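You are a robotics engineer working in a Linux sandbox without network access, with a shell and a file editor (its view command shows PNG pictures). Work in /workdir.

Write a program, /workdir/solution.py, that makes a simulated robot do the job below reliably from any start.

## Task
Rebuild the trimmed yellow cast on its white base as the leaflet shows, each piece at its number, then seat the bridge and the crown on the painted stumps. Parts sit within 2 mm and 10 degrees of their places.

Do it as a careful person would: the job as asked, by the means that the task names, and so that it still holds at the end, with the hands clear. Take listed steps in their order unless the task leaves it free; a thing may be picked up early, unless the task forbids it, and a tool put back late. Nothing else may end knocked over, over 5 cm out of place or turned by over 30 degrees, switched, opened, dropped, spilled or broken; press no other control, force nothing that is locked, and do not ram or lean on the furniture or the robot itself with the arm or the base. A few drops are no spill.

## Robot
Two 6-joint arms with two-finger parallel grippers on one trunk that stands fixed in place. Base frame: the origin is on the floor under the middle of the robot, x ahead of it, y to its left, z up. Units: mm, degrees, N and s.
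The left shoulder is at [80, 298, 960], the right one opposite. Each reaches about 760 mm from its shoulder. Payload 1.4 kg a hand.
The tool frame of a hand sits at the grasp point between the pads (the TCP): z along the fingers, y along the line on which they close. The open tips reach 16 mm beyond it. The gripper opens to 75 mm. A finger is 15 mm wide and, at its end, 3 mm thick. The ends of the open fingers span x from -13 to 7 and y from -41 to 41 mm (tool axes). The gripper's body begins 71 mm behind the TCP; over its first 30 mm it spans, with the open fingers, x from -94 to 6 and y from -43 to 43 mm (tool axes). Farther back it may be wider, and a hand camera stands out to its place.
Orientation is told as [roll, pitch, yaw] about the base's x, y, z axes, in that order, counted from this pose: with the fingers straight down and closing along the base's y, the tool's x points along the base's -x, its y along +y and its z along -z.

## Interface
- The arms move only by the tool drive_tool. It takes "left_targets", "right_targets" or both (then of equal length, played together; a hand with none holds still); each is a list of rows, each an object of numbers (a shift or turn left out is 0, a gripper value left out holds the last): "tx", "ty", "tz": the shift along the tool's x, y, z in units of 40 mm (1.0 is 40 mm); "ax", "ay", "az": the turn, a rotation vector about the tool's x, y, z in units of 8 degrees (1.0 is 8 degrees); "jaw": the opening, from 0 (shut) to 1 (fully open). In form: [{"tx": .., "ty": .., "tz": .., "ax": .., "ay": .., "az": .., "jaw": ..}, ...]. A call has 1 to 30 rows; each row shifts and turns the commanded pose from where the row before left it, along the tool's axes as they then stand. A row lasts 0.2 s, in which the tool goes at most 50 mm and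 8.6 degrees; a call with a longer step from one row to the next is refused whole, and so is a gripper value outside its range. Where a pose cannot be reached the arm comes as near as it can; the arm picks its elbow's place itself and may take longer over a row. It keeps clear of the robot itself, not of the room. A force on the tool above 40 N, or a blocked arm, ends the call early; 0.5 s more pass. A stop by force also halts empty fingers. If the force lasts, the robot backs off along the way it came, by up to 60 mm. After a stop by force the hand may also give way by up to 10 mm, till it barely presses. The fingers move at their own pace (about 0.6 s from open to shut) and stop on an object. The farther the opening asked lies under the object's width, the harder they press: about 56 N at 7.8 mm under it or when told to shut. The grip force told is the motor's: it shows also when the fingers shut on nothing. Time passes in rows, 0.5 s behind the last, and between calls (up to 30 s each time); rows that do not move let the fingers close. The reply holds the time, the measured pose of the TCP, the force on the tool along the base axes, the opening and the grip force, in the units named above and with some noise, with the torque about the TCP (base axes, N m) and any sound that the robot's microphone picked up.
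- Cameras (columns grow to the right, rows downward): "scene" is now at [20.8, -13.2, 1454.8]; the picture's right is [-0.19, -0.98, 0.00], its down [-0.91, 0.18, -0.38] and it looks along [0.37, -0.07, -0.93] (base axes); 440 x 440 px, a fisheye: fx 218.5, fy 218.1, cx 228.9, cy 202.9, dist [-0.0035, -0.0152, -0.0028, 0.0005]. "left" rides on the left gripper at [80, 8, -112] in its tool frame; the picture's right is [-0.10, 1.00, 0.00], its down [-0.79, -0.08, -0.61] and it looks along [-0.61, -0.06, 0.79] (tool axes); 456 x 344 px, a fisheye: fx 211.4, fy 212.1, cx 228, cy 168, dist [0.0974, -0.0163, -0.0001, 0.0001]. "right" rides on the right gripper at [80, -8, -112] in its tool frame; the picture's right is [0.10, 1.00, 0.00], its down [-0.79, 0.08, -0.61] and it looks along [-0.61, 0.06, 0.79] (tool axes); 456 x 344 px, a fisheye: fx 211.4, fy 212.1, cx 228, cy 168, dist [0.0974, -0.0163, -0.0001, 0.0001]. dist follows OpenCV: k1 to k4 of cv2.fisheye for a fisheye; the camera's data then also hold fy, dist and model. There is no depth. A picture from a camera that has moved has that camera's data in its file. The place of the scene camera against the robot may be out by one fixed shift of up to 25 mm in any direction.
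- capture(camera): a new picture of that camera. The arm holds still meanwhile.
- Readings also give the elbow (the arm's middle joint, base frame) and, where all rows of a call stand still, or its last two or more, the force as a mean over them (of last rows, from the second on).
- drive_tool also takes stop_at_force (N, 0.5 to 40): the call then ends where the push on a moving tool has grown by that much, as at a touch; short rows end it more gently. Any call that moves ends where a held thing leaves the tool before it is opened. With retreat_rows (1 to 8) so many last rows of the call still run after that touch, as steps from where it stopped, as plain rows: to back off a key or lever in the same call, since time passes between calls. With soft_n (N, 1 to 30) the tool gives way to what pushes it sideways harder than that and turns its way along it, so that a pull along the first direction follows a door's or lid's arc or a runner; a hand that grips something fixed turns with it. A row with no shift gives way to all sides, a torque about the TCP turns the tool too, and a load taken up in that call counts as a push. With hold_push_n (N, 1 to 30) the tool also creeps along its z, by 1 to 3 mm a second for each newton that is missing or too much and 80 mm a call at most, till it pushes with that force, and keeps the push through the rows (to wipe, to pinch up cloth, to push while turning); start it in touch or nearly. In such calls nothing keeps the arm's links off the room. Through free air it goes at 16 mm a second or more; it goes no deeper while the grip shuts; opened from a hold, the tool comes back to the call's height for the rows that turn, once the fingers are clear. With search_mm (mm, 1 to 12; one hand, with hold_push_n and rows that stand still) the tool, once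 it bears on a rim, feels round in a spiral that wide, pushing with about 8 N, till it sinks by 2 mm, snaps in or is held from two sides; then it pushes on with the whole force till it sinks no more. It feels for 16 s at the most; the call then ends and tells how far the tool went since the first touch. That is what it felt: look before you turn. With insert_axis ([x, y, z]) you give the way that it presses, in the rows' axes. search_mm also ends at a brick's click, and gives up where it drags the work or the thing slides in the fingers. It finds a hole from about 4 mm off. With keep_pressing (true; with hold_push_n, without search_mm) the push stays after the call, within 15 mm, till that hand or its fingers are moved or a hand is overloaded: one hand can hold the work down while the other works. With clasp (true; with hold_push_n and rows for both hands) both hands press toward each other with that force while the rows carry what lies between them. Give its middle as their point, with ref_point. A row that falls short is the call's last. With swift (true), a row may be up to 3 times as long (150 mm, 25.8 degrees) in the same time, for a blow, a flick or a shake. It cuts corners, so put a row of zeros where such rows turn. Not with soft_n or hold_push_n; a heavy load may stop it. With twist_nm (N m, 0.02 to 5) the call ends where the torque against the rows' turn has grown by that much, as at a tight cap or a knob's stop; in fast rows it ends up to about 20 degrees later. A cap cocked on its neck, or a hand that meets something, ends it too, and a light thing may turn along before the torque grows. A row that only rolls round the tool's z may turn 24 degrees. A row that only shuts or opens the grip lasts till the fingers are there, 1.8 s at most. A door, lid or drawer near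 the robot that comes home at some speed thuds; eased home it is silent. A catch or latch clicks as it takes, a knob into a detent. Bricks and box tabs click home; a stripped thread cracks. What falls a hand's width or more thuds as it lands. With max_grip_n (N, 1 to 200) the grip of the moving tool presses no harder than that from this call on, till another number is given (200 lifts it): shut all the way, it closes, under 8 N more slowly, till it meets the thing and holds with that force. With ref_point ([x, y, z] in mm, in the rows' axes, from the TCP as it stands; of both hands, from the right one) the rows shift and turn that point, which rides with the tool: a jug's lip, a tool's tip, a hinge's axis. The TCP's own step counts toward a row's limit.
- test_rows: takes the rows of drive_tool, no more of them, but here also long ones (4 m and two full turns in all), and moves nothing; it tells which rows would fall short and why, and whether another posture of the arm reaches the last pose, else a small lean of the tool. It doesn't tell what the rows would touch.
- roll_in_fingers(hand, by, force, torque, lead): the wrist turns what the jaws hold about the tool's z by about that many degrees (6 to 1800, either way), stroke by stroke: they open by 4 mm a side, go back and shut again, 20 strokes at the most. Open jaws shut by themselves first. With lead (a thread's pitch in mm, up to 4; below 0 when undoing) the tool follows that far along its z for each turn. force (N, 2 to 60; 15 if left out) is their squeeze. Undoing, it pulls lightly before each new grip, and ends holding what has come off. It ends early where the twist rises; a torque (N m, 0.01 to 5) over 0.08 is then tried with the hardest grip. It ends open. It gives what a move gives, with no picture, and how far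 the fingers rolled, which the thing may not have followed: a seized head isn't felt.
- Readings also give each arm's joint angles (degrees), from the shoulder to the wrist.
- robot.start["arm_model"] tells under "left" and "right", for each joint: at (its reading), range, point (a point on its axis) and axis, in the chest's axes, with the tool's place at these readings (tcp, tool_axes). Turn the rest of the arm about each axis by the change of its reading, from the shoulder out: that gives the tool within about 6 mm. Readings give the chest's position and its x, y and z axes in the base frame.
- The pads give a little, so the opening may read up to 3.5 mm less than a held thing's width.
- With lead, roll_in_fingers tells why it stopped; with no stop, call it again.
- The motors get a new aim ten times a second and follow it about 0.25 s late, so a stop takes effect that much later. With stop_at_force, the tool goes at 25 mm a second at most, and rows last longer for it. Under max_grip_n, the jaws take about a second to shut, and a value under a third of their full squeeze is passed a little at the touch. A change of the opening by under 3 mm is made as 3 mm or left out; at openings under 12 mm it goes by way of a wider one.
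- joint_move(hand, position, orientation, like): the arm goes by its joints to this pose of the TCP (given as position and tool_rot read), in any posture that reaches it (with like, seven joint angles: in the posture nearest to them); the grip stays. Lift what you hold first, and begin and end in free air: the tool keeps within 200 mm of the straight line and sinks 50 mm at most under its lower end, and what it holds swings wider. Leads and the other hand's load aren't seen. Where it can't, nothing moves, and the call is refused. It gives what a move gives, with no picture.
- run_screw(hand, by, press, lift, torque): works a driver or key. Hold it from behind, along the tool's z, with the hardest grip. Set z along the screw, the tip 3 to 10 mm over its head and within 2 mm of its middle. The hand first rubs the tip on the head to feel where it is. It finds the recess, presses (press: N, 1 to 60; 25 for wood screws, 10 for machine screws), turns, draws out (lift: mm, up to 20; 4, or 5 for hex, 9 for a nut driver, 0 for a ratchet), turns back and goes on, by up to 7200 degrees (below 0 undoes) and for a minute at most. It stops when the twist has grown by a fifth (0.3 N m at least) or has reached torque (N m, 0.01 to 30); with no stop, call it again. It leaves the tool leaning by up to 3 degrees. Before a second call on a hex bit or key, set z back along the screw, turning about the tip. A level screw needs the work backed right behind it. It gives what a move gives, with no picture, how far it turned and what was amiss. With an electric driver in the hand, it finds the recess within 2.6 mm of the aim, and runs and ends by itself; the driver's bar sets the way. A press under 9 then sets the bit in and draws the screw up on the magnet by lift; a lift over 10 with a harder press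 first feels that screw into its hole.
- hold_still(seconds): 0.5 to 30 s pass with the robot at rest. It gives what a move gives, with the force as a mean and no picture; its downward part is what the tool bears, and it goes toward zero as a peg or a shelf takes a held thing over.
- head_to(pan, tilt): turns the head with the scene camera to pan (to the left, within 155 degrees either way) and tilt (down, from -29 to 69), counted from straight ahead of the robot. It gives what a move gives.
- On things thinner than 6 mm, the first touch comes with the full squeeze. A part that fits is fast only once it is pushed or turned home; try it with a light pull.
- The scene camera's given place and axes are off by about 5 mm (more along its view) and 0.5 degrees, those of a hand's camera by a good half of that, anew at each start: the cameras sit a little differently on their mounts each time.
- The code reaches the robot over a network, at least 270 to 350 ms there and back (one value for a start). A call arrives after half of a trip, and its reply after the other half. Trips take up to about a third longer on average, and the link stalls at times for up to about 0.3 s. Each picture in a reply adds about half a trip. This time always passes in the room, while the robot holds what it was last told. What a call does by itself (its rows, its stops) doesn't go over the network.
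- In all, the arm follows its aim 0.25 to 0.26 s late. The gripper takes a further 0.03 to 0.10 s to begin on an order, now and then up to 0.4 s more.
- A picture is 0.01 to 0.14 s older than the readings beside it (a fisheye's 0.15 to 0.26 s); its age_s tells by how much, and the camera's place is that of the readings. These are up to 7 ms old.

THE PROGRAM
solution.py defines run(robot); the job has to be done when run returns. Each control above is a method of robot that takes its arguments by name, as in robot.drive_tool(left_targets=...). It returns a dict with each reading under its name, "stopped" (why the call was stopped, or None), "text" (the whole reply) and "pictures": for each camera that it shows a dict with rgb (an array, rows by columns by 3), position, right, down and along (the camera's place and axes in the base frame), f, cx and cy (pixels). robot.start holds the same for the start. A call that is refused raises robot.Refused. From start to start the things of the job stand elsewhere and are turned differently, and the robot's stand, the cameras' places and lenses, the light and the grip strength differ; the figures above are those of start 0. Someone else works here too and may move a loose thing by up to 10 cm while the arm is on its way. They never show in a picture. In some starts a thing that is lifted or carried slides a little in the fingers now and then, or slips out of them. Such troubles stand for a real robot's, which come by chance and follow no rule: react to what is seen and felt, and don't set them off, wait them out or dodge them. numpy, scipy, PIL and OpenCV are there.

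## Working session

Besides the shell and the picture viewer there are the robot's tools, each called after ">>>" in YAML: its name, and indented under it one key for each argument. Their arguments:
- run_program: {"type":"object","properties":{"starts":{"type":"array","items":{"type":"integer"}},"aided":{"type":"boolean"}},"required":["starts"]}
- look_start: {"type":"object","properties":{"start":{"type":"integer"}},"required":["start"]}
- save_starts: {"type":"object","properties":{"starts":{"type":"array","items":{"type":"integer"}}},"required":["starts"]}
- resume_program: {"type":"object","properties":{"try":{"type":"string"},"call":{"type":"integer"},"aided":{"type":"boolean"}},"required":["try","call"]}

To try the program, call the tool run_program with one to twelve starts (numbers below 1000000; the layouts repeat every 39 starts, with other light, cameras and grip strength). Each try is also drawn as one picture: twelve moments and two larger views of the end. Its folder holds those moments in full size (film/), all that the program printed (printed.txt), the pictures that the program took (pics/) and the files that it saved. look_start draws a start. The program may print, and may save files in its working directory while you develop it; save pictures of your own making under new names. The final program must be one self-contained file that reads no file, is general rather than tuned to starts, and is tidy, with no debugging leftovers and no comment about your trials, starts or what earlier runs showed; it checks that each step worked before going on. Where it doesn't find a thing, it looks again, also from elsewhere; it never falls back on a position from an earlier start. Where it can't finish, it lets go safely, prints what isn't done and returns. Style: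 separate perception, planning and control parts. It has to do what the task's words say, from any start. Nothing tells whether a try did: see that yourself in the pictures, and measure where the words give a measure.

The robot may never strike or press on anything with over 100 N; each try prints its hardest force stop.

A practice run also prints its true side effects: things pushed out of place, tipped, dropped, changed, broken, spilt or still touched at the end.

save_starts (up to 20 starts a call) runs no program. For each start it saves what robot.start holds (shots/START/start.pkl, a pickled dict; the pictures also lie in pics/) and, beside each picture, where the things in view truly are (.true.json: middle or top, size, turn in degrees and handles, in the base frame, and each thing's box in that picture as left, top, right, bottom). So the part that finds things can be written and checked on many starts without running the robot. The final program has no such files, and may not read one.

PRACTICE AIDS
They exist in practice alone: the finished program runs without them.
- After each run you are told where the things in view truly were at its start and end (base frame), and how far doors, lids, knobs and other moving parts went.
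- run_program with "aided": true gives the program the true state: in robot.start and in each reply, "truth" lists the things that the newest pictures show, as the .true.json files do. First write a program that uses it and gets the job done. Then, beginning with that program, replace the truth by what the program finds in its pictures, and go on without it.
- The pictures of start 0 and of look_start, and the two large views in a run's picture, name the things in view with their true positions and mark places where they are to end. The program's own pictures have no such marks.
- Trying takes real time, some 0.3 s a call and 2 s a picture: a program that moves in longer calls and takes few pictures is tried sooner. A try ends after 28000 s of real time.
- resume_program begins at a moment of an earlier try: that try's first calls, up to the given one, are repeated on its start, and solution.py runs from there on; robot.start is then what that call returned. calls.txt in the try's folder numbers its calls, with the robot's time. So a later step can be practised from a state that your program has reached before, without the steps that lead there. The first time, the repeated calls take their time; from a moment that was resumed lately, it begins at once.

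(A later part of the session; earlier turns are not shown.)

```bash
cd /workdir && cat src/57_grips.py
```

```text
# ======================================================================================
# Planning: how to grip a part, and where to put it down for another grip.
# ======================================================================================

PICK_PLAY, RELEASE_PLAY = 14.0, 9.0


@dataclass
class Grips:
    """Ways to hold a part: the tool's poses in the part's frame, the widths held, and how poor each grip is."""
    poses: np.ndarray
    widths: np.ndarray
    costs: np.ndarray
    rough: bool = False

    def __getitem__(self, index):
        return Grips(self.poses[index], self.widths[index], self.costs[index], self.rough)


def grips_across(part, frame):
    """The grips that close along the y axis of a frame on the part, rated by how the pads bear."""
    step, half, far = 0.5, 90, 1e5
    x, z = np.meshgrid(*[np.arange(-half, half + 1) * step] * 2, indexing="ij")
    faces = []
    for side in (1, -1):
        eye = apply(frame, (0, side * far, 0))
        distance, _ = part.shape.cast(eye, unit(apply(frame, np.c_[x.ravel(), 0 * x.ravel(), z.ravel()]) - eye))
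        faces.append(np.maximum(far - distance, -99).reshape(x.shape).astype(np.float32))
    pad = np.array([(u, v) for v in np.arange(15.5, -4, -1.2) for u in np.arange(5.7, v - 21.7, -1.2)])
    places = np.stack(np.meshgrid(*[np.arange(-10, 10.1, 1.0)] * 2, indexing="ij"), -1)
    found = []
    for angle, flip in itertools.product(np.arange(-180, 180, 7.5), (0, 180)):
        axes = turn("y", angle) @ turn("z", flip) @ FINGERS_DOWN
        points = places[:, :, None] + (pad - PAD_MIDDLE[::2]) @ axes[:3:2, :3:2].T
        cells = np.round(points / step).astype(int) + half
        heights = np.array([face[cells[..., 0], cells[..., 1]] for face in faces])
        tops = heights.max(-1)
        bearing = np.clip(1 - (tops[..., None] - heights) / 0.9, 0, 1) * (heights > -99)
        bearing /= bearing.sum(-1, keepdims=True) + 1e-9
        centres = bearing @ pad
        spreads = (np.einsum("sijp,pa,pb->sijab", bearing, pad, pad, optimize=True) - centres[..., None] * centres[..., None, :]).mean(0)
        apart = (centres[0] - centres[1])[..., None]
        skew = (apart * np.linalg.solve(spreads + 0.5 * np.eye(2), apart)).sum((-1, -2))
        size = np.maximum(np.linalg.det(spreads), 0) ** 0.25
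        cliff = tops.sum(0) - ndimage.minimum_filter(tops.sum(0), 5, mode="nearest")
        u, v = np.moveaxis(centres.mean(0), -1, 0)
        brink = np.maximum(4.0 - np.minimum.reduce([16 - v, 6.5 - u, (u - v + 21.7) / 1.4]), 0)
        quality = (size + ndimage.minimum_filter(size, 3)) / 2 * np.exp(-1.2 * skew - 0.4 * np.clip(cliff - 0.5, 0, 3) - 0.2 * brink)
        passes = (np.max(faces, (1, 2))[:, None, None] - tops).max(0) < PICK_PLAY / 3
        for i, j in np.argwhere((quality > 0.5) & passes):
            tool = frame @ shift(places[i, j, 0], (tops[0, i, j] - tops[1, i, j]) / 2, places[i, j, 1]) @ axes @ shift(*-PAD_MIDDLE)
            found.append((tool, tops[:, i, j].sum(), quality[i, j], apply(tool, (u[i, j], 0, v[i, j]))))
    return found


def tip_heights(tools, widths):
    """The height of the lowest point of the open fingers."""
    return carried(tools, PAD_CORNERS)[..., 2].min(-1) - np.abs(tools[..., 2, 1]) * (widths + PICK_PLAY + 6) / 2


def fair_grips(tools, widths, floor):
    """Which tool poses come from above, close about level and keep the fingers over a floor."""
    return (tip_heights(tools, widths) > floor + 0.3) & (tools[:, 2, 2] < -0.55) & (np.abs(tools[:, 2, 1]) < 0.5)


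def beside_neighbour(part, tools, widths):
    """Which grips keep the fingers off the piece that was seated last while a piece goes in."""
    other = PIECES[max(PIECES.index(part) - 1, 0)] if part in PIECES else part
    if other is part:
        return np.ones(len(tools), bool)
    points = finger_points(0.0)
    points = points[points[:, 2] > 0]
    points = points + (widths[:, None, None] - 1) / 2 * np.repeat([[0, -1, 0], [0, 1, 0]], len(points) // 2, 0)
    points = carried(inverse(other.seat) @ part.seat @ lifted(tools, 0.55 * part.entry), points)
    return np.concatenate([other.shape.distance(some).min(1) for some in np.array_split(points, 40)]) > 1.3


@functools.lru_cache(maxsize=None)
def grips_of(part):
    """The fair grips of a part: across the arch, along it and, on a wide part, over its height."""
    body = shift(0, 0, 5)
    turns = [turn("z", yaw) for yaw in ((0, 45, 90, 135) if part is CROWN else (0, 90))]
    if part.wide:
        x, y, _ = part.hull[part.hull[:, 0].argmax()] - part.hull[part.hull[:, 0].argmin()]
        turns = [turn("z", yaw) for yaw in (-16, -8, 0, 8, 16, 90 + np.degrees(np.arctan2(y, x)))] + [turn("x", 90)]
    poses, widths, quality, contacts = map(np.array, zip(*(grip for axes in turns for grip in grips_across(part, body @ axes))))
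    fair = [fair_grips(pose @ poses, widths, 0.0) for pose in [shift(0, 0, -0.27 * part.entry), shift(0, 0, 2.9)] + part.rests + part.leans]
    fair += [fair_grips(pose @ poses, widths, -1.2) for pose in (part.rests[1:3] if part in PIECES else part.rests[1:] + part.leans)]
    usual = quality[fair[0] & (poses[:, 2, 2] < -0.9) & (np.abs(poses[:, 1, 1]) > 0.9)].max()
    costs = 2.0 * np.maximum(np.log(usual / quality), -0.05) + 0.07 * np.linalg.norm(contacts - body[:3, 3], axis=1)
    costs += 3 * np.abs(poses[:, 0, 1] * poses[:, 1, 1]) * (part is CROWN)
    fair.append(fair[0] & (costs < 2.5))
    fair[-1][fair[-1]] = beside_neighbour(part, poses[fair[-1]], widths[fair[-1]])
    classes = np.unique(poses[:, :3, :3].round(2).reshape(-1, 9), axis=0, return_inverse=True)[1].ravel()
    keep = np.zeros(len(costs), bool)
    for first, second in itertools.combinations_with_replacement(fair, 2):
        order = np.array([k for k in np.lexsort((costs, classes)) if first[k] and second[k] and costs[k] < 2.5], int)
        keep[order[np.arange(len(order)) - np.searchsorted(classes[order], classes[order]) < 4]] = True
    return Grips(poses, widths, costs)[keep]


def rough_grips(find, floor):
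    """Grips from all sides that merely pinch a part where it lies, and may turn it as they close."""
    shape = find.part.shape
    points, centre = apply(find.pose, np.vstack([shape.points[::4], shape.corners])), apply(find.pose, centre_of_mass(shape))
    found = []
    for aside in (-4, 0, 4):
        tools = upright_tool(*(a.ravel() for a in np.meshgrid(np.arange(0, 360, 10), np.arange(-48, 37, 7), (-16, -8, 0, 8, 16))))
        across = (points - centre) @ tools[:, :3, 1].T
        widths = np.ptp(across, axis=0)
        middles = centre + tools[:, :3, 1] * (across.max(0) - widths / 2)[:, None] + aside * np.cross(tools[:, :3, 1], (0, 0, 1))
        tools[:, :3, 3] = middles - tools[:, :3, :3] @ PAD_MIDDLE
        tools = lifted(tools, np.maximum(floor + 0.6 - tip_heights(tools, widths), -3))
        x, y, z = np.moveaxis(np.float32(points - tools[:, None, :3, 3]) @ np.float32(tools[:, :3, :3]), -1, 0)
        on_pad = (z < 13.5) & (z > -8) & (x < 4) & (x > z - 19)
        contacts = []
        for side in (1, -1):
            height = np.where(on_pad, side * y, -99)
            bearing = np.clip(height - height.max(1, keepdims=True) + 1.2, 0, 1)
            contacts.append(np.stack([(bearing * axis).sum(1) / bearing.sum(1) for axis in (x, y, z)], -1))
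        span = contacts[0] - contacts[1]
        skew = np.hypot(span[:, 0], span[:, 2]) / np.maximum(span[:, 1], 0.1)
        costs = 4 * skew + 0.03 * widths + 0.5 * np.minimum(widths - span[:, 1], 4) + 2 * np.abs(tools[:, 2, 1])
        found.append([values[(span[:, 1] > 4) & (skew < 0.6)] for values in (inverse(find.pose) @ tools, widths, costs)])
    return Grips(*map(np.concatenate, zip(*found)), True)


@functools.lru_cache(maxsize=None)
def prospects_of(part):
    """Directions of a part, and what it costs to let it go with each one up: for the fall, and for the turns still due.

    It rolls downhill into a rest. A fair grip leads on from most rests, but not where a wide piece lies on its side.
    """
    heights = np.linspace(-1, 1, 1500)
    angles = np.pi * (3 - np.sqrt(5)) * np.arange(len(heights))
    ups = np.c_[np.sqrt(1 - heights ** 2)[:, None] * np.c_[np.cos(angles), np.sin(angles)], heights]
    apart = np.degrees(np.arccos(np.clip(ups @ ups.T, -1, 1)))
    levels = (ups @ (centre_of_mass(part.shape) - part.hull).T).max(1)
    ends = np.where(apart < 8, levels, np.inf).argmin(1)
    for _ in range(6):
        ends = ends[ends]
    sideways = part.wide and part in PIECES
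    turns = np.select([ups[ends, 2] > 0.6, np.abs(ups[ends, 0]) > 0.75], [0.0, 0.8], 4.0 if sideways else 0.8 + (ups[ends, 2] < -0.7))
    for _ in range(4):
        likely = (apart < 12) @ turns / (apart < 12).sum(1)
        turns = np.minimum(turns, 1 + np.where(apart[ends] < 74, likely, np.inf).min(1))
    return ups, 4 * likely + 0.1 * (levels - levels[ends])


def view_costs(tools):
    """How poorly the camera tells where a part is on the bench: it should not look along it."""
    eyes = unit(carried(tools, camera_mount("left")[None, :3, 3] * [1, 0, 1])[:, 0] - carried(tools, PAD_MIDDLE[None])[:, 0])
    return np.float32(6 * np.maximum(0.55 - eyes[:, 2], 0))


def lowest_seen(part, pose, floor):
    """A point near the lower end of what shows of a part."""
    return np.r_[apply(pose, part.middle)[:2], max(floor, apply(pose, part.hull)[:, 2].min()) + 3]


def hover_rise(tools, part, pose):
    """How far over its grips of a lying or standing part the open hand is clear of it."""
    return apply(pose, part.hull)[:, 2].max() + 15 - carried(tools, PAD_CORNERS)[..., 2].min(-1)


def lifted(tools, rise):
    tools = np.array(tools)
    tools[..., 2, 3] += rise
    return tools


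def squared(held, grip):
    """A part's pose in the tool's frame as flat pads leave it: off the grip that was meant only along them."""
    pad = shift(*PAD_MIDDLE)
    slip = to_twist(inverse(pad) @ held @ grip @ pad) * [1, 0, 1, 0, 1, 0]
    return pad @ from_twist(slip) @ inverse(grip @ pad)


def poised(part, rest):
    """The pose to let a part go at. A curved piece overhangs its peg inward, and would rock over from a lean outward."""
    return rest @ turn("x", -2.0 * (part.wide and part in PIECES and lean(rest) < 1))


def landing_beside(part, seated):
    """A place in the frame of a part's seat where it lands flat, clear of the hole and of its neighbours."""
    if part not in PIECES:
        return np.array([0.0, -2.8])
    index, across = PIECES.index(part), np.zeros(3)
    for other, end, way in zip((index - 1, index + 1), ENDS[index], (1, -1)):
        if 0 <= other < len(PIECES) and PIECES[other] in seated:
            across += way * (inverse(part.seat) @ arch_pose(end))[:3, 0]
    return (3.0 * across + [0, -3.0, 0])[:2]


def toll(lack, give):
    """The cost of going beyond a bound, by a lack of at most some give."""
    return np.where(lack < give, 2.0 * np.maximum(lack, 0), np.inf)


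def reach_costs(calibrations, tools, rises, give=0.0):
    """The strain on the arms at tool poses and at some heights over them."""
    costs = np.zeros((len(calibrations),) + tools.shape[:-2])
    for cost, calibration in zip(costs, calibrations):
        for rise in rises:
            joints = calibration.joints_for(lifted(tools, rise))
            margin = calibration.kinematics.margin(joints)
            strain = 0.06 * np.maximum(11 - margin, 0) + 0.12 * np.maximum(44 - joints[..., 2], 0) + np.abs(joints[..., 4] - 90) / 150
            cost[...] = np.maximum(cost, strain + toll((3 - margin) / 2, give))
    return costs


def add_crowding(room, part, costs, tools, openings, least, wanted, give=0.0):
    """Adds the cost of the room that the hand lacks to those of the costs that are finite."""
    live = np.flatnonzero(np.isfinite(costs).any(0))
    for opening in np.unique(np.round(openings[live] * 2)):
        some = live[np.round(openings[live] * 2) == opening]
        body, tips = room.clearance(tools[some], opening / 2, part)
        lack = 0.04 * np.maximum(16 - body, 0) + 0.3 * np.maximum(wanted - tips, 0)
        costs[:, some] += lack + toll(np.maximum((7 - body) / 3, 2 * (least - tips)), give)


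class Planner:
    """Finds the grip that takes a part to its seat, if need be by way of the bench and further grips.

    Costs come as arrays with a row for each arm and a column for each grip.
    """

    STAGE_COST, ROUGH_COST, SEAT_HOVER, GIVE = 3.0, 6.0, 33.0, 1.4

    def __init__(self, part, room, calibrations, shunned=(), staged=(), give=0.0):
        self.part, self.room, self.calibrations, self.grips = part, room, calibrations, grips_of(part)
        self.shunned, self.staged, self.give = shunned, staged, give
        self.own = self.own_costs(self.grips)
        self.finish = self.seat_costs(self.grips)
        self.stages, self.table, self.checked = [], np.zeros((0,) + self.own.shape), []
        self.dimness = None
        others = [rest for rest in part.rests[1:] if lean(rest) < 60 or not (part.wide and part in PIECES)]
        self.unused_rests = [part.rests[:1], part.leans + others]

    def own_costs(self, grips):
        """The costs of the grips themselves; they grow with each time that a like one was taken."""
        costs = np.tile(grips.costs, (len(self.calibrations), 1))
        for arm, grip in self.shunned:
            costs[arm] += np.clip(np.einsum("nij,ij->n", grips.poses[:, :3, :3], grip[:3, :3]) - 2.5, 0, 0.4) * 2.5
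        return costs

    def start_costs(self, grips, find, floor):
        return self.own_costs(grips) + self.rest_costs(grips, find.pose, floor) + view_costs(find.pose @ grips.poses)

    def seat_costs(self, grips, give=0.0):
        """The costs of seating the part; a grip that has been taken already is allowed some give."""
        part, seat, give = self.part, self.room.base @ self.part.seat, max(give, self.give)
        tools, hover = seat @ grips.poses, self.SEAT_HOVER + part.foot - part.seat[2, 3]
        sight = unit(carried(grips.poses, self.calibrations[0].mount[None, :3, 3] * [1, 0, 1])[:, 0])
        slant, tilt = np.degrees(np.arccos(np.clip([sight[:, 2], -grips.poses[:, 2, 2]], -1, 1)))
        low = carried(tools, PAD_CORNERS)[..., 2].min(-1) - self.room.base[2, 3]
        costs = (reach_costs(self.calibrations, tools, (0, hover), give) + 0.012 * tilt
                 + 0.05 * np.maximum(np.abs(slant - 36) - 18, 0) + 0.2 * np.maximum(3 - low, 0))
        costs[:, (tilt > 55 + 3 * give) | (slant > 76 + 3 * give) | (low < -0.32 * part.entry - give)] = np.inf
        entered, deep = (lifted(tools, np.maximum(share * part.entry + 0.7 * give, 1 - low)) for share in (0.55, 0.3))
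        add_crowding(self.room, part, costs, entered, grips.widths - 1, 0.2, 2.0, give)
        add_crowding(self.room, part, costs, deep, grips.widths - 1, -3.0, 0.5, give)
        add_crowding(self.room, part, costs, deep, grips.widths + RELEASE_PLAY, 0.5, 1.5, give)
        add_crowding(self.room, part, costs, lifted(tools, hover), grips.widths, 3, 0, give)
        return costs

    def rest_costs(self, grips, pose, floor, thorough=True):
        """The costs of gripping the part, or letting it go, where it rests at a pose."""
        tools, give = pose @ grips.poses, max(self.GIVE, self.give)
        costs = np.full((len(self.calibrations), len(tools)), np.inf)
        tips, fair = tip_heights(tools, grips.widths) - floor, fair_grips(tools, grips.widths, floor - give)
        body = np.zeros(len(tools))
        body[fair] = carried(tools[fair], HAND_CORNERS)[..., 2].min(-1) - BENCH
        fair &= body > 7 - 3 * give
        rise = hover_rise(tools[fair], self.part, pose)
        costs[:, fair] = (reach_costs(self.calibrations, tools[fair], (0, rise) if thorough else (rise,), give)
                          + 0.6 * (1 + tools[fair, 2, 2]) + toll(0.3 - tips[fair], np.inf)
                          + (0 if thorough else toll((7 - body[fair]) / 3, np.inf)))
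        if thorough:
            openings = grips.widths + PICK_PLAY
            for opening, least, wanted in ((openings, 0.5, 3), (grips.widths - 1, 0.0, 0)):
                add_crowding(self.room, self.part, costs, lifted(tools, np.maximum(4 - tips, 0)), opening, least, wanted, give)
            add_crowding(self.room, self.part, costs, lifted(tools, 30), openings, 3, 0, give)
            live, foot = np.isfinite(costs).any(0), lowest_seen(self.part, pose, floor)
            for rise in (0, 25):
                eyes = (lifted(tools[live], rise) @ self.calibrations[0].mount)[:, :3, 3]
                costs[:, live] += 0.3 * self.room.hidden(foot, eyes, self.part)
        return costs

    def repeats(self, ups):
        """How often the part has been let go with about each of those directions of it up."""
        return sum((ups @ pose[2, :3] > 0.95 for pose in self.staged), np.zeros(ups.shape[:-1]))

    def prospects(self, ups):
        """The costs of letting the part go, and fall as it will, with those directions of it up."""
        known, costs = prospects_of(self.part)
        return costs[KDTree(known).query(ups)[1]] + self.repeats(ups)

    def clear_spots(self, near):
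        """Clear spots of the bench, each with the cost of changing the grip there."""
        room_left = ndimage.distance_transform_edt(self.room.open_bench) * CELL
        for find in self.room.loose.values():
            if find.part is not self.part:
                room_left = np.minimum(room_left, np.linalg.norm(GRID[..., :2] - find.middle[:2], axis=2) - 15)
        reach = np.min([np.linalg.norm((GRID - c.kinematics.root)[..., :2], axis=2) for c in self.calibrations], 0)
        merit = np.minimum(room_left, 60) - 0.15 * np.maximum(reach - 420, 0) - 0.3 * np.maximum(290 - GRID[..., 0], 0)
        merit[room_left < 24] = -np.inf
        spots = []
        while len(spots) < 9 and np.isfinite(merit.max()):
            cell = np.unravel_index(merit.argmax(), merit.shape)
            merit[np.linalg.norm(GRID - GRID[cell], axis=2) < 55] = -np.inf
            way = np.linalg.norm(GRID[cell] - near) + np.linalg.norm(GRID[cell] - self.room.base[:3, 3])
            spots.append((GRID[cell], self.STAGE_COST + way / 1000 + 0.01 * max(50 - room_left[cell], 0)))
        return spots

    def add_stages(self, rests, near):
        """Adds the poses of those rests on clear spots to the places for a change of grip. Some rests are apt to topple."""
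        for (spot, cost), (rank, rest) in itertools.product(self.clear_spots(near), enumerate(rests)):
            cost += 0.02 * rank ** 2 + 1.5 * (lean(rest) > 135 or 15 < lean(rest) < 80) + (0.3 + 0.7 * (lean(rest) > 1)) * self.repeats(rest[2, :3])
            self.stages += [(shift(*spot) @ turn("z", yaw) @ rest, cost) for yaw in range(0, 360, 20)]
        rows = [np.float32(self.rest_costs(self.grips, pose, BENCH, False)) for pose, _ in self.stages[len(self.table):]]
        self.table = np.array(list(self.table) + rows, np.float32).reshape((-1,) + self.own.shape)
        self.checked += [False] * len(rows)
        self.dimness = np.array([view_costs(pose @ self.grips.poses) for pose, _ in self.stages])[:, None]

    def values(self):
        """What is left to pay from each stage on, and from each grip on."""
        fees, value, onward = np.array([cost for _, cost in self.stages]), self.finish, np.zeros(0)
        for _ in range(4 if self.stages else 0):
            onward = fees + (self.table + self.dimness + np.float32(self.own + value)).min((1, 2))
            value = np.minimum(self.finish, (self.table + np.float32(onward)[:, None, None]).min(0))
        return onward, value

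    def solve(self, near, choose):
        """The first step of the cheapest plan; choose gives that step, its cost, and the stage that it leads to."""
        while True:
            for _ in range(40):
                onward, value = self.values()
                step, cost, stage = choose(onward, value)
                if not np.isfinite(cost) or stage is None or self.checked[stage]:
                    break
                self.table[stage], self.checked[stage] = self.rest_costs(self.grips, self.stages[stage][0], BENCH), True
            if cost < (np.inf if self.stages or not self.unused_rests else self.STAGE_COST + 1):
                return step
            if not self.unused_rests:
                raise NoGrip("no grip takes the %s to its seat" % self.part.name)
            self.add_stages(self.unused_rests.pop(0), near)

    def first_grip(self, find):
        """The arm's index and the grip for a part where it was found; a rough one, if no other leads to the seat."""
        floor = self.room.base[2, 3] if find.floor is None else find.floor
        start = self.start_costs(self.grips, find, floor)

        def choose(onward, value):
            arm, grip = np.unravel_index((start + value).argmin(), start.shape)
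            staged = value[arm, grip] < self.finish[arm, grip]
            return (arm, self.grips[grip]), (start + value)[arm, grip], (self.table[:, arm, grip] + onward).argmin() if staged else None

        if not np.isfinite(self.finish).any():
            raise NoGrip("no grip takes the %s to its seat" % self.part.name)
        if find.sure and start.min() < self.ROUGH_COST:
            with contextlib.suppress(NoGrip):
                return self.solve(find.middle, choose)
        rough = rough_grips(find, floor)
        ups = np.einsum("ti,nji->tnj", upright_tool(0, np.arange(-42, 36, 7))[:, 2, :3], rough.poses[:, :3, :3])
        costs = self.start_costs(rough, find, floor) + self.prospects(ups).min(0)
        if not np.isfinite(costs).any():
            return self.solve(find.middle, choose)
        arm, grip = np.unravel_index(costs.argmin(), costs.shape)
        return arm, rough[grip]

    def destination(self, arm, held, width, near, must_stage=False):
        """Where to put down a part that an arm holds, or None if it can go to its seat."""
        grip = Grips(inverse(held)[None], np.array([width]), np.zeros(1))
        direct = np.inf if must_stage else self.seat_costs(grip, self.GIVE)[arm, 0]
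        if np.isfinite(direct) and (not self.stages or direct < self.STAGE_COST + 1):
            return None

        def choose(onward, _):
            best = (None, direct, None)
            for stage in np.argsort(onward):
                if onward[stage] >= best[1]:
                    break
                pose = self.stages[stage][0]
                if onward[stage] + self.rest_costs(grip, pose, BENCH, False)[arm, 0] < best[1]:
                    cost = onward[stage] + self.rest_costs(grip, pose, BENCH, True)[arm, 0]
                    best = min(best, (pose, cost, stage), key=lambda item: item[1])
            return best

        return self.solve(near, choose)

    def dropping_place(self, arm, held, width, near):
        """A pose on the bench at which an arm can let go of a part, however it holds it, with good prospects."""
        grip = Grips(inverse(held)[None], np.array([width]), np.zeros(1))
        poses = upright_tool(*(a.ravel() for a in np.meshgrid(np.arange(0, 360, 20), np.arange(-49, 43, 7), (-16, -8, 0, 8, 16)))) @ held
        poses[:, :3, 3] = -poses[:, :3, :3] @ self.part.middle
        poses = lifted(poses, -carried(poses, self.part.hull)[..., 2].min(-1))
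        tools = shift(0, 0, BENCH) @ poses @ inverse(held)
        fair = fair_grips(tools, width, BENCH - 1 - self.give) & (carried(tools, HAND_CORNERS)[..., 2].min(-1) > BENCH + 7)
        poses, options = poses[fair], []
        for spot, cost in self.clear_spots(near):
            tools = shift(*spot) @ poses @ inverse(held)
            costs = reach_costs([self.calibrations[arm]], tools, (0, 30), self.give)[0] + self.prospects(poses[:, 2, :3])
            options += zip(cost + costs + np.abs(tools[:, 2, 1]), shift(*spot) @ poses)
        options = sorted((option for option in options if np.isfinite(option[0])), key=lambda option: option[0])
        for first in range(0, min(len(options), 600), 40):
            cost, pose = min(((cost + self.rest_costs(grip, pose, BENCH)[arm, 0], pose) for cost, pose in options[first:first + 40]),
                             key=lambda option: option[0])
            if np.isfinite(cost):
                return pose
        raise NoGrip("there is no place to put the %s down" % self.part.name)
```

```bash
cd /workdir && cat src/70_job.py
```

```text
# ======================================================================================
# Control: getting to know the bench.
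# ======================================================================================

class Workplace:
    """The two arms and what is known of the bench. One arm works while the other is parked."""

    READY = np.array([0.0, -12, 112, 72, 90, 0])
    PARKED = np.array([0.0, -38, 91, 42, 90, 0])

    def __init__(self, robot):
        self.robot = robot
        self.arms = [Arm(robot, hand) for hand in ("left", "right")]
        self.room = Room()
        self.active = None

    def travel(self, arm, goal, load=None):
        if self.active not in (None, arm):
            self.park(self.active)
        self.active = arm
        opening = arm.jaw * FULL_OPENING if load is None else arm.opening
        waypoints = route(arm.calibration, self.room, arm.joints, goal, opening, load)
        if waypoints is None:
            legs = [route(arm.calibration, self.room, *ends, opening, load) for ends in ((arm.joints, self.READY), (self.READY, goal))]
            note(kind='noway',state=pickle.dumps((arm.calibration,self.room,arm.joints,goal,opening,load))) if len([e for e in LOG if e['kind']=='noway'])<2 else 0; say('via ready') #DEV
            if any(leg is None for leg in legs):
                raise Trouble("no clear way for the %s arm" % arm.hand)
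            waypoints = np.vstack(legs)
        arm.glide(waypoints, 42 if load is None else 24, rest=2)

    def park(self, arm):
        self.travel(arm, self.PARKED)
        self.active = None

    def view(self, arm, ignore=None, steadiness=(1e-3, 1e-3)):
        """Takes a picture with a hand's camera; the fingers and the loose parts, but for one, may hide things in it."""
        picture = arm.look()
        parts = [(part.shape, find.pose) for part, find in self.room.loose.items() if part is not ignore]
        return View(picture, picture.camera, [(fingers(arm.opening), arm.tool)] + parts, information(*steadiness))

    def with_cast(self, view):
        """That view, with the base and what sits on it as one more body that hides things."""
        return in_frame(view, np.eye(4), [(cast_shape(tuple(self.room.seated)), self.room.base)])

    def overview(self):
        """Parks the arms, and finds the base and the leaflet roughly with the head's camera."""
        for arm in self.arms:
            arm.reset_command()
            arm.glide(self.PARKED)
        for pan, tilt in ((0, 58), (20, 50), (-20, 66)):
            self.robot.head_to(pan=pan, tilt=tilt)
            picture = Picture(self.robot.capture(camera="scene")["pictures"]["scene"])
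            centre = find_white_disc(picture, (500, 0), (300, 400))
            if centre is not None:
                self.room.base = shift(*centre[:2], BENCH + BASE_HEIGHT)
                self.room.leaflet = find_leaflet([picture], centre, 300, (-90, 90))
            if self.room.leaflet is not None:
                return
        raise Trouble("the base or the leaflet is not to be seen")

    def calibrate(self):
        """Shows each arm the base, and its own fingers, until their places are known."""
        sightings, pictures = [], []
        for arm in self.arms:
            tried, own, gains = [], [], []
            for _ in range(14):
                seen = sum(s.calibration is arm.calibration for s in sightings)
                arm.jaw = 0.0 if seen > 1 and arm.calibration.fingers else 1.0
                tried.append(calibration_posture(arm.calibration, self.room, arm.jaw * FULL_OPENING, tried, seen > 1))
                self.travel(arm, tried[-1])
                own.append(arm.look())
                if arm.jaw:
                    sight_fingers(arm.calibration, own)
                own[-1].camera = arm.calibration.camera(arm.joints)
                view = View(own[-1], own[-1].camera, [(fingers(arm.opening), arm.tool)])
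                fit = find_base(view, self.room.base[:3, 3], 25 if seen else 60)
                if fit is None:
                    continue
                gains.append(white_gains(view.picture, fit.pose))
                sightings.append(Sighting(arm.calibration, view, fit))
                base, misfit = calibrate(sightings)
                self.room.leaflet = shift(*(base - self.room.base)[:3, 3]) @ self.room.leaflet
                self.room.base = base
                if sum(s.calibration is arm.calibration for s, m in zip(sightings, misfit) if m < 9) >= 7:
                    break
            else:
                raise Trouble("the %s camera does not see the base well" % arm.hand)
            arm.calibration.white = np.median(gains, 0)
            pictures += [(arm, picture.balanced(arm.calibration.white)) for picture in own]
            for owner, picture in pictures:
                picture.camera = owner.calibration.camera(picture.joints)
            leaflet = find_leaflet([p for _, p in pictures], self.room.leaflet[:3, 3], 60, heading(self.room.leaflet) + np.array([-8, 8]))
            if leaflet is not None:
                self.room.leaflet, self.room.leaflet_doubt = leaflet, 8.0 if arm is self.arms[-1] else 15.0
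        for _, picture in pictures:
            self.room.survey.add(picture)

    def survey(self, turned=0.0):
        """Looks over the bench in front of the leaflet with both hands' cameras."""
        middle = apply(inverse(self.room.leaflet), self.room.base[:3, 3])[0]
        targets = [apply(self.room.leaflet, (middle + x, y, 0)) for x, y in ((-170, -260), (-170, -90), (0, -90), (0, -270), (190, -260), (190, -90))]
        for arm in sorted(self.arms, key=lambda arm: arm is not self.active):
            arm.jaw = 0.0
            for target in targets:
                outward = unit((target - arm.kinematics.root) * [1, 1, 0])
                side = unit(apply(turn("z", turned), -0.45 * outward) + [0, 0, 1])
                joints, _ = posture_toward(arm.calibration, self.room, target, (200, 240, 290), lambda sides: -sides @ side, 25)
                if joints is not None:
                    self.travel(arm, joints)
                    self.room.survey.add(arm.look())

    def close_view(self, point, cost):
        """A near view of a point from the side that costs least, or None; cost rates unit vectors toward the camera."""
        options = [(arm, *posture_toward(arm.calibration, self.room, point, (100, 120, 145, 180), cost, 14)) for arm in self.arms]
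        arm, joints, _ = min(options, key=lambda option: option[2] + 0.12 * (option[0] is not self.active))
        if joints is None:
            return None
        arm.jaw = 0.0
        self.travel(arm, joints)
        return self.view(arm, None, (2.5, 1.0))

    def recognise(self, parts, views, point):
        """The likely finds at a point, on whatever may bear a part there; parts known elsewhere are less likely."""
        survey, racks = self.room.survey, self.room.survey.racks()
        on_rack, near_rack = racks[cell_of(point)], cv2.dilate(np.uint8(racks), disc(5))[cell_of(point)]
        bearers = [(True, BENCH + RACK_TOP), (False, BENCH), (False, BENCH + RACK_TOP)] if near_rack else [(False, BENCH)]
        if near_rack and not on_rack:
            bearers[:2] = bearers[1::-1]
        if point[2] > self.room.base[2, 3]:
            bearers = [(False, self.room.base[2, 3])]
        finds = []
        for racked, floor in bearers:
            along = survey.rack_heading(point) if racked else None
            yaws = range(0, 360, 12) if along is None else (along, along + 180)
            finds += [replace(find, score=find.score - 0.1 * (find.part in self.room.loose))
                      for find in identify(parts, views, point, racked, floor, yaws)
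                      if find.part is not CROWN or along is None or find.pose[:2, 0] @ turn("z", along)[:2, 0] > 0]
            if max((find.score for find in finds), default=0) > 1.0:
                break
        return sorted(finds, key=lambda find: -find.score)

    def examine(self, parts, point, least=SURE):
        """Looks at a spot from several sides, until it is plain which of the parts lies there and how.

        A view that belies a good find is set aside once, since something may have been in its way.
        """
        views, sides, finds = [], [], []
        while len(sides) < 4:
            faces = finds[0].unseen_faces(sides) if finds else []
            view = self.close_view(point, lambda d: np.abs(d[..., 2] - 0.65) + sum(np.maximum(d @ side - 0.4, 0) for side in sides)
                                   + (3 * np.maximum(0.7 - np.max([d @ face for face in faces], 0), 0) if faces else 0))
            if view is None:
                break
            self.room.survey.add(view.picture)
            sides.append(unit(view.camera[:3, 3] - point))
            newer = self.recognise(parts, views + [self.with_cast(view)], point)
            note(kind='examine',views=[(np.uint8(np.clip(v.picture.rgb,0,255)),v.camera,v.picture.opening,v.others[0][1]) for v in [view]],point=point,racked=bool(newer) and newer[0].racked,finds=[(f.part.name,f.pose,f.score) for f in newer],count=len(views),parts=[p.name for p in parts]) #DEV
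            if not newer or newer[0].score < least - (0.15 if views else 0.35):
                if finds and finds[0].score > SURE and len(sides) == len(views) + 1:
                    continue
                return None
            views.append(self.with_cast(view))
            finds, point = newer, newer[0].middle
            rivals = [find.score for find in finds if find.part is not finds[0].part or separation(find.pose, finds[0].pose)[1] > 40]
            plain = finds[0].score - max(rivals, default=0) > 0.08
            if len(views) > 1 and (plain if finds[0].part in PIECES else finds[0].racked or (plain and not finds[0].unseen_faces(sides))):
                break
        if not finds or finds[0].score < least:
            return None
        return replace(finds[0], sure=finds[0].score > SURE).turned_like(self.room.last_seen.get(finds[0].part))

    def survey_around(self, point, radius):
        """Looks at the bench around a point from several sides, in place of what was known of it."""
        pictures = []
        for arm in sorted(self.arms, key=lambda arm: arm is not self.active):
            arm.jaw = 0.0
            for _ in range(3):
                sides = [unit(picture.camera[:3, 3] - point) for picture in pictures]
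                joints, _ = posture_toward(arm.calibration, self.room, point, (190, 230, 270), lambda d: (
                    2 * np.abs(d[..., 2] - 0.85) + sum(6 * np.maximum(d @ side - 0.75, 0) for side in sides)), 30)
                if joints is not None and len(pictures) < 5:
                    self.travel(arm, joints)
                    pictures.append(arm.look())
        self.room.survey.forget(point, radius)
        for picture in pictures:
            self.room.survey.add(picture)

    def find_parts(self, middle=np.zeros(3), radius=np.inf, apart=14, least=SURE):
        """Within a radius: keeps the finds that the survey bears out, and examines the spots apart from them for missing parts."""
        def explains(find, material, spot, margin=14):
            reach = np.linalg.norm(apply(find.pose, find.part.hull)[:, :2] - spot[:2], axis=1).min()
            return reach < (margin if material == find.part.material else 1.4 * margin * (material == "porcelain"))

        def within(point, border):
            return np.linalg.norm((point - middle)[:2]) < radius - border

        room = self.room
        spots = [(material, spot) for material in ("yellow", "porcelain") for spot in room.survey.spots(material)
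                 if within(spot, 0) and room.from_rim(spot) > -8 and room.from_leaflet(spot) + room.leaflet_doubt > 8]
        note(kind='spots',spots=list(spots)) #DEV
        for part, find in list(room.loose.items()):
            if within(find.middle, 15) and not any(explains(find, *spot) for spot in spots if spot[0] == part.material):
                room.lose(part, find.pose)
        settled = list(room.seated)
        while spots:
            missing = [part for part in PARTS if part not in room.loose and part not in room.seated]
            spots = [spot for spot in spots if not any(explains(find, *spot, apart) for find in room.loose.values())
                     and any(part.material == spot[0] for part in missing)]
            room.map_heights([spot for _, spot in spots])
            if spots:
                material, spot = spots.pop(0)
                parts = [part for part in PARTS if part.material == material and part not in settled]
                find = self.examine(parts if least == SURE else [part for part in parts if part in missing], spot, least)
                earlier = find and room.loose.get(find.part)
                if earlier and np.linalg.norm(earlier.middle - find.middle) > 20:
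                    settled.append(find.part)
                    spots.append((material, earlier.middle))
                if find and (not earlier or find.part in settled):
                    room.loose[find.part] = find
        room.map_heights()

    def find_cast(self):
        """Finds the base anew, near where it was."""
        room = self.room
        for half, distances in ((40, (150, 190)), (130, (230, 280)), (130, (190, 240))):
            for arm in sorted(self.arms, key=lambda arm: arm is not self.active):
                joints, _ = posture_toward(arm.calibration, room, room.base[:3, 3], distances, lambda sides: -sides[..., 2], 35)
                if joints is not None:
                    self.travel(arm, joints)
                    view = self.view(arm)
                    fit = track_base(view, room.base, room.seated)
                    fit = fit if fit.support > 0.7 else find_base(view, room.base[:3, 3], half, room.seated)
                    if fit is not None:
                        room.base = shift(*fit.pose[:2, 3], BENCH + BASE_HEIGHT) @ turn("z", heading(fit.pose))
                        return
        raise Trouble("the base is not to be seen")

    def look_around(self, point):
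        """Renews what is known of the bench and of the parts around a point."""
        point = np.r_[point[:2], BENCH]
        self.survey_around(point, 135)
        self.find_parts(point, 135)

    def search_base(self, part):
        """Looks for a piece that has come to lie on the base."""
        view = self.close_view(self.room.base[:3, 3], lambda d: -3 * d[..., 2]) if part in PIECES else None
        if view is not None:
            fit = follow_base(view, self.room.base, self.room.seated, 3.5)
            for spot in strays(view, fit.pose if fit.support > 0.3 else self.room.base, self.room.seated):
                find = None if part in self.room.loose else self.examine([part], spot)
                if find:
                    self.room.loose[part] = find
            self.room.map_heights()

    def survey_anew(self, turns):
        say('survey anew') #DEV
        self.room.survey = Survey()
        self.find_cast()
        for turned in turns:
            self.survey(turned)
        self.find_parts()

    def seek(self, part):
        """Looks for a part near where it last was, close by the others, and all over the bench from other sides."""
        last = self.room.last_seen[part][:3, 3] if part in self.room.last_seen else None
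        steps = [] if last is None else [lambda: self.look_around(last)]
        steps.insert(0 if last is not None and self.room.from_rim(last) < 0 else 1, lambda: self.search_base(part))
        steps.append(lambda: self.find_parts(apart=6))
        for turns in ((40, -40), (0, 80, -80)):
            steps += [functools.partial(self.survey_anew, turns), lambda: self.find_parts(apart=4, least=0.68)]
        for step in steps:
            step()
            if part in self.room.loose:
                return self.room.loose[part]
        raise Hopeless("the %s is not to be found" % part.name)
```

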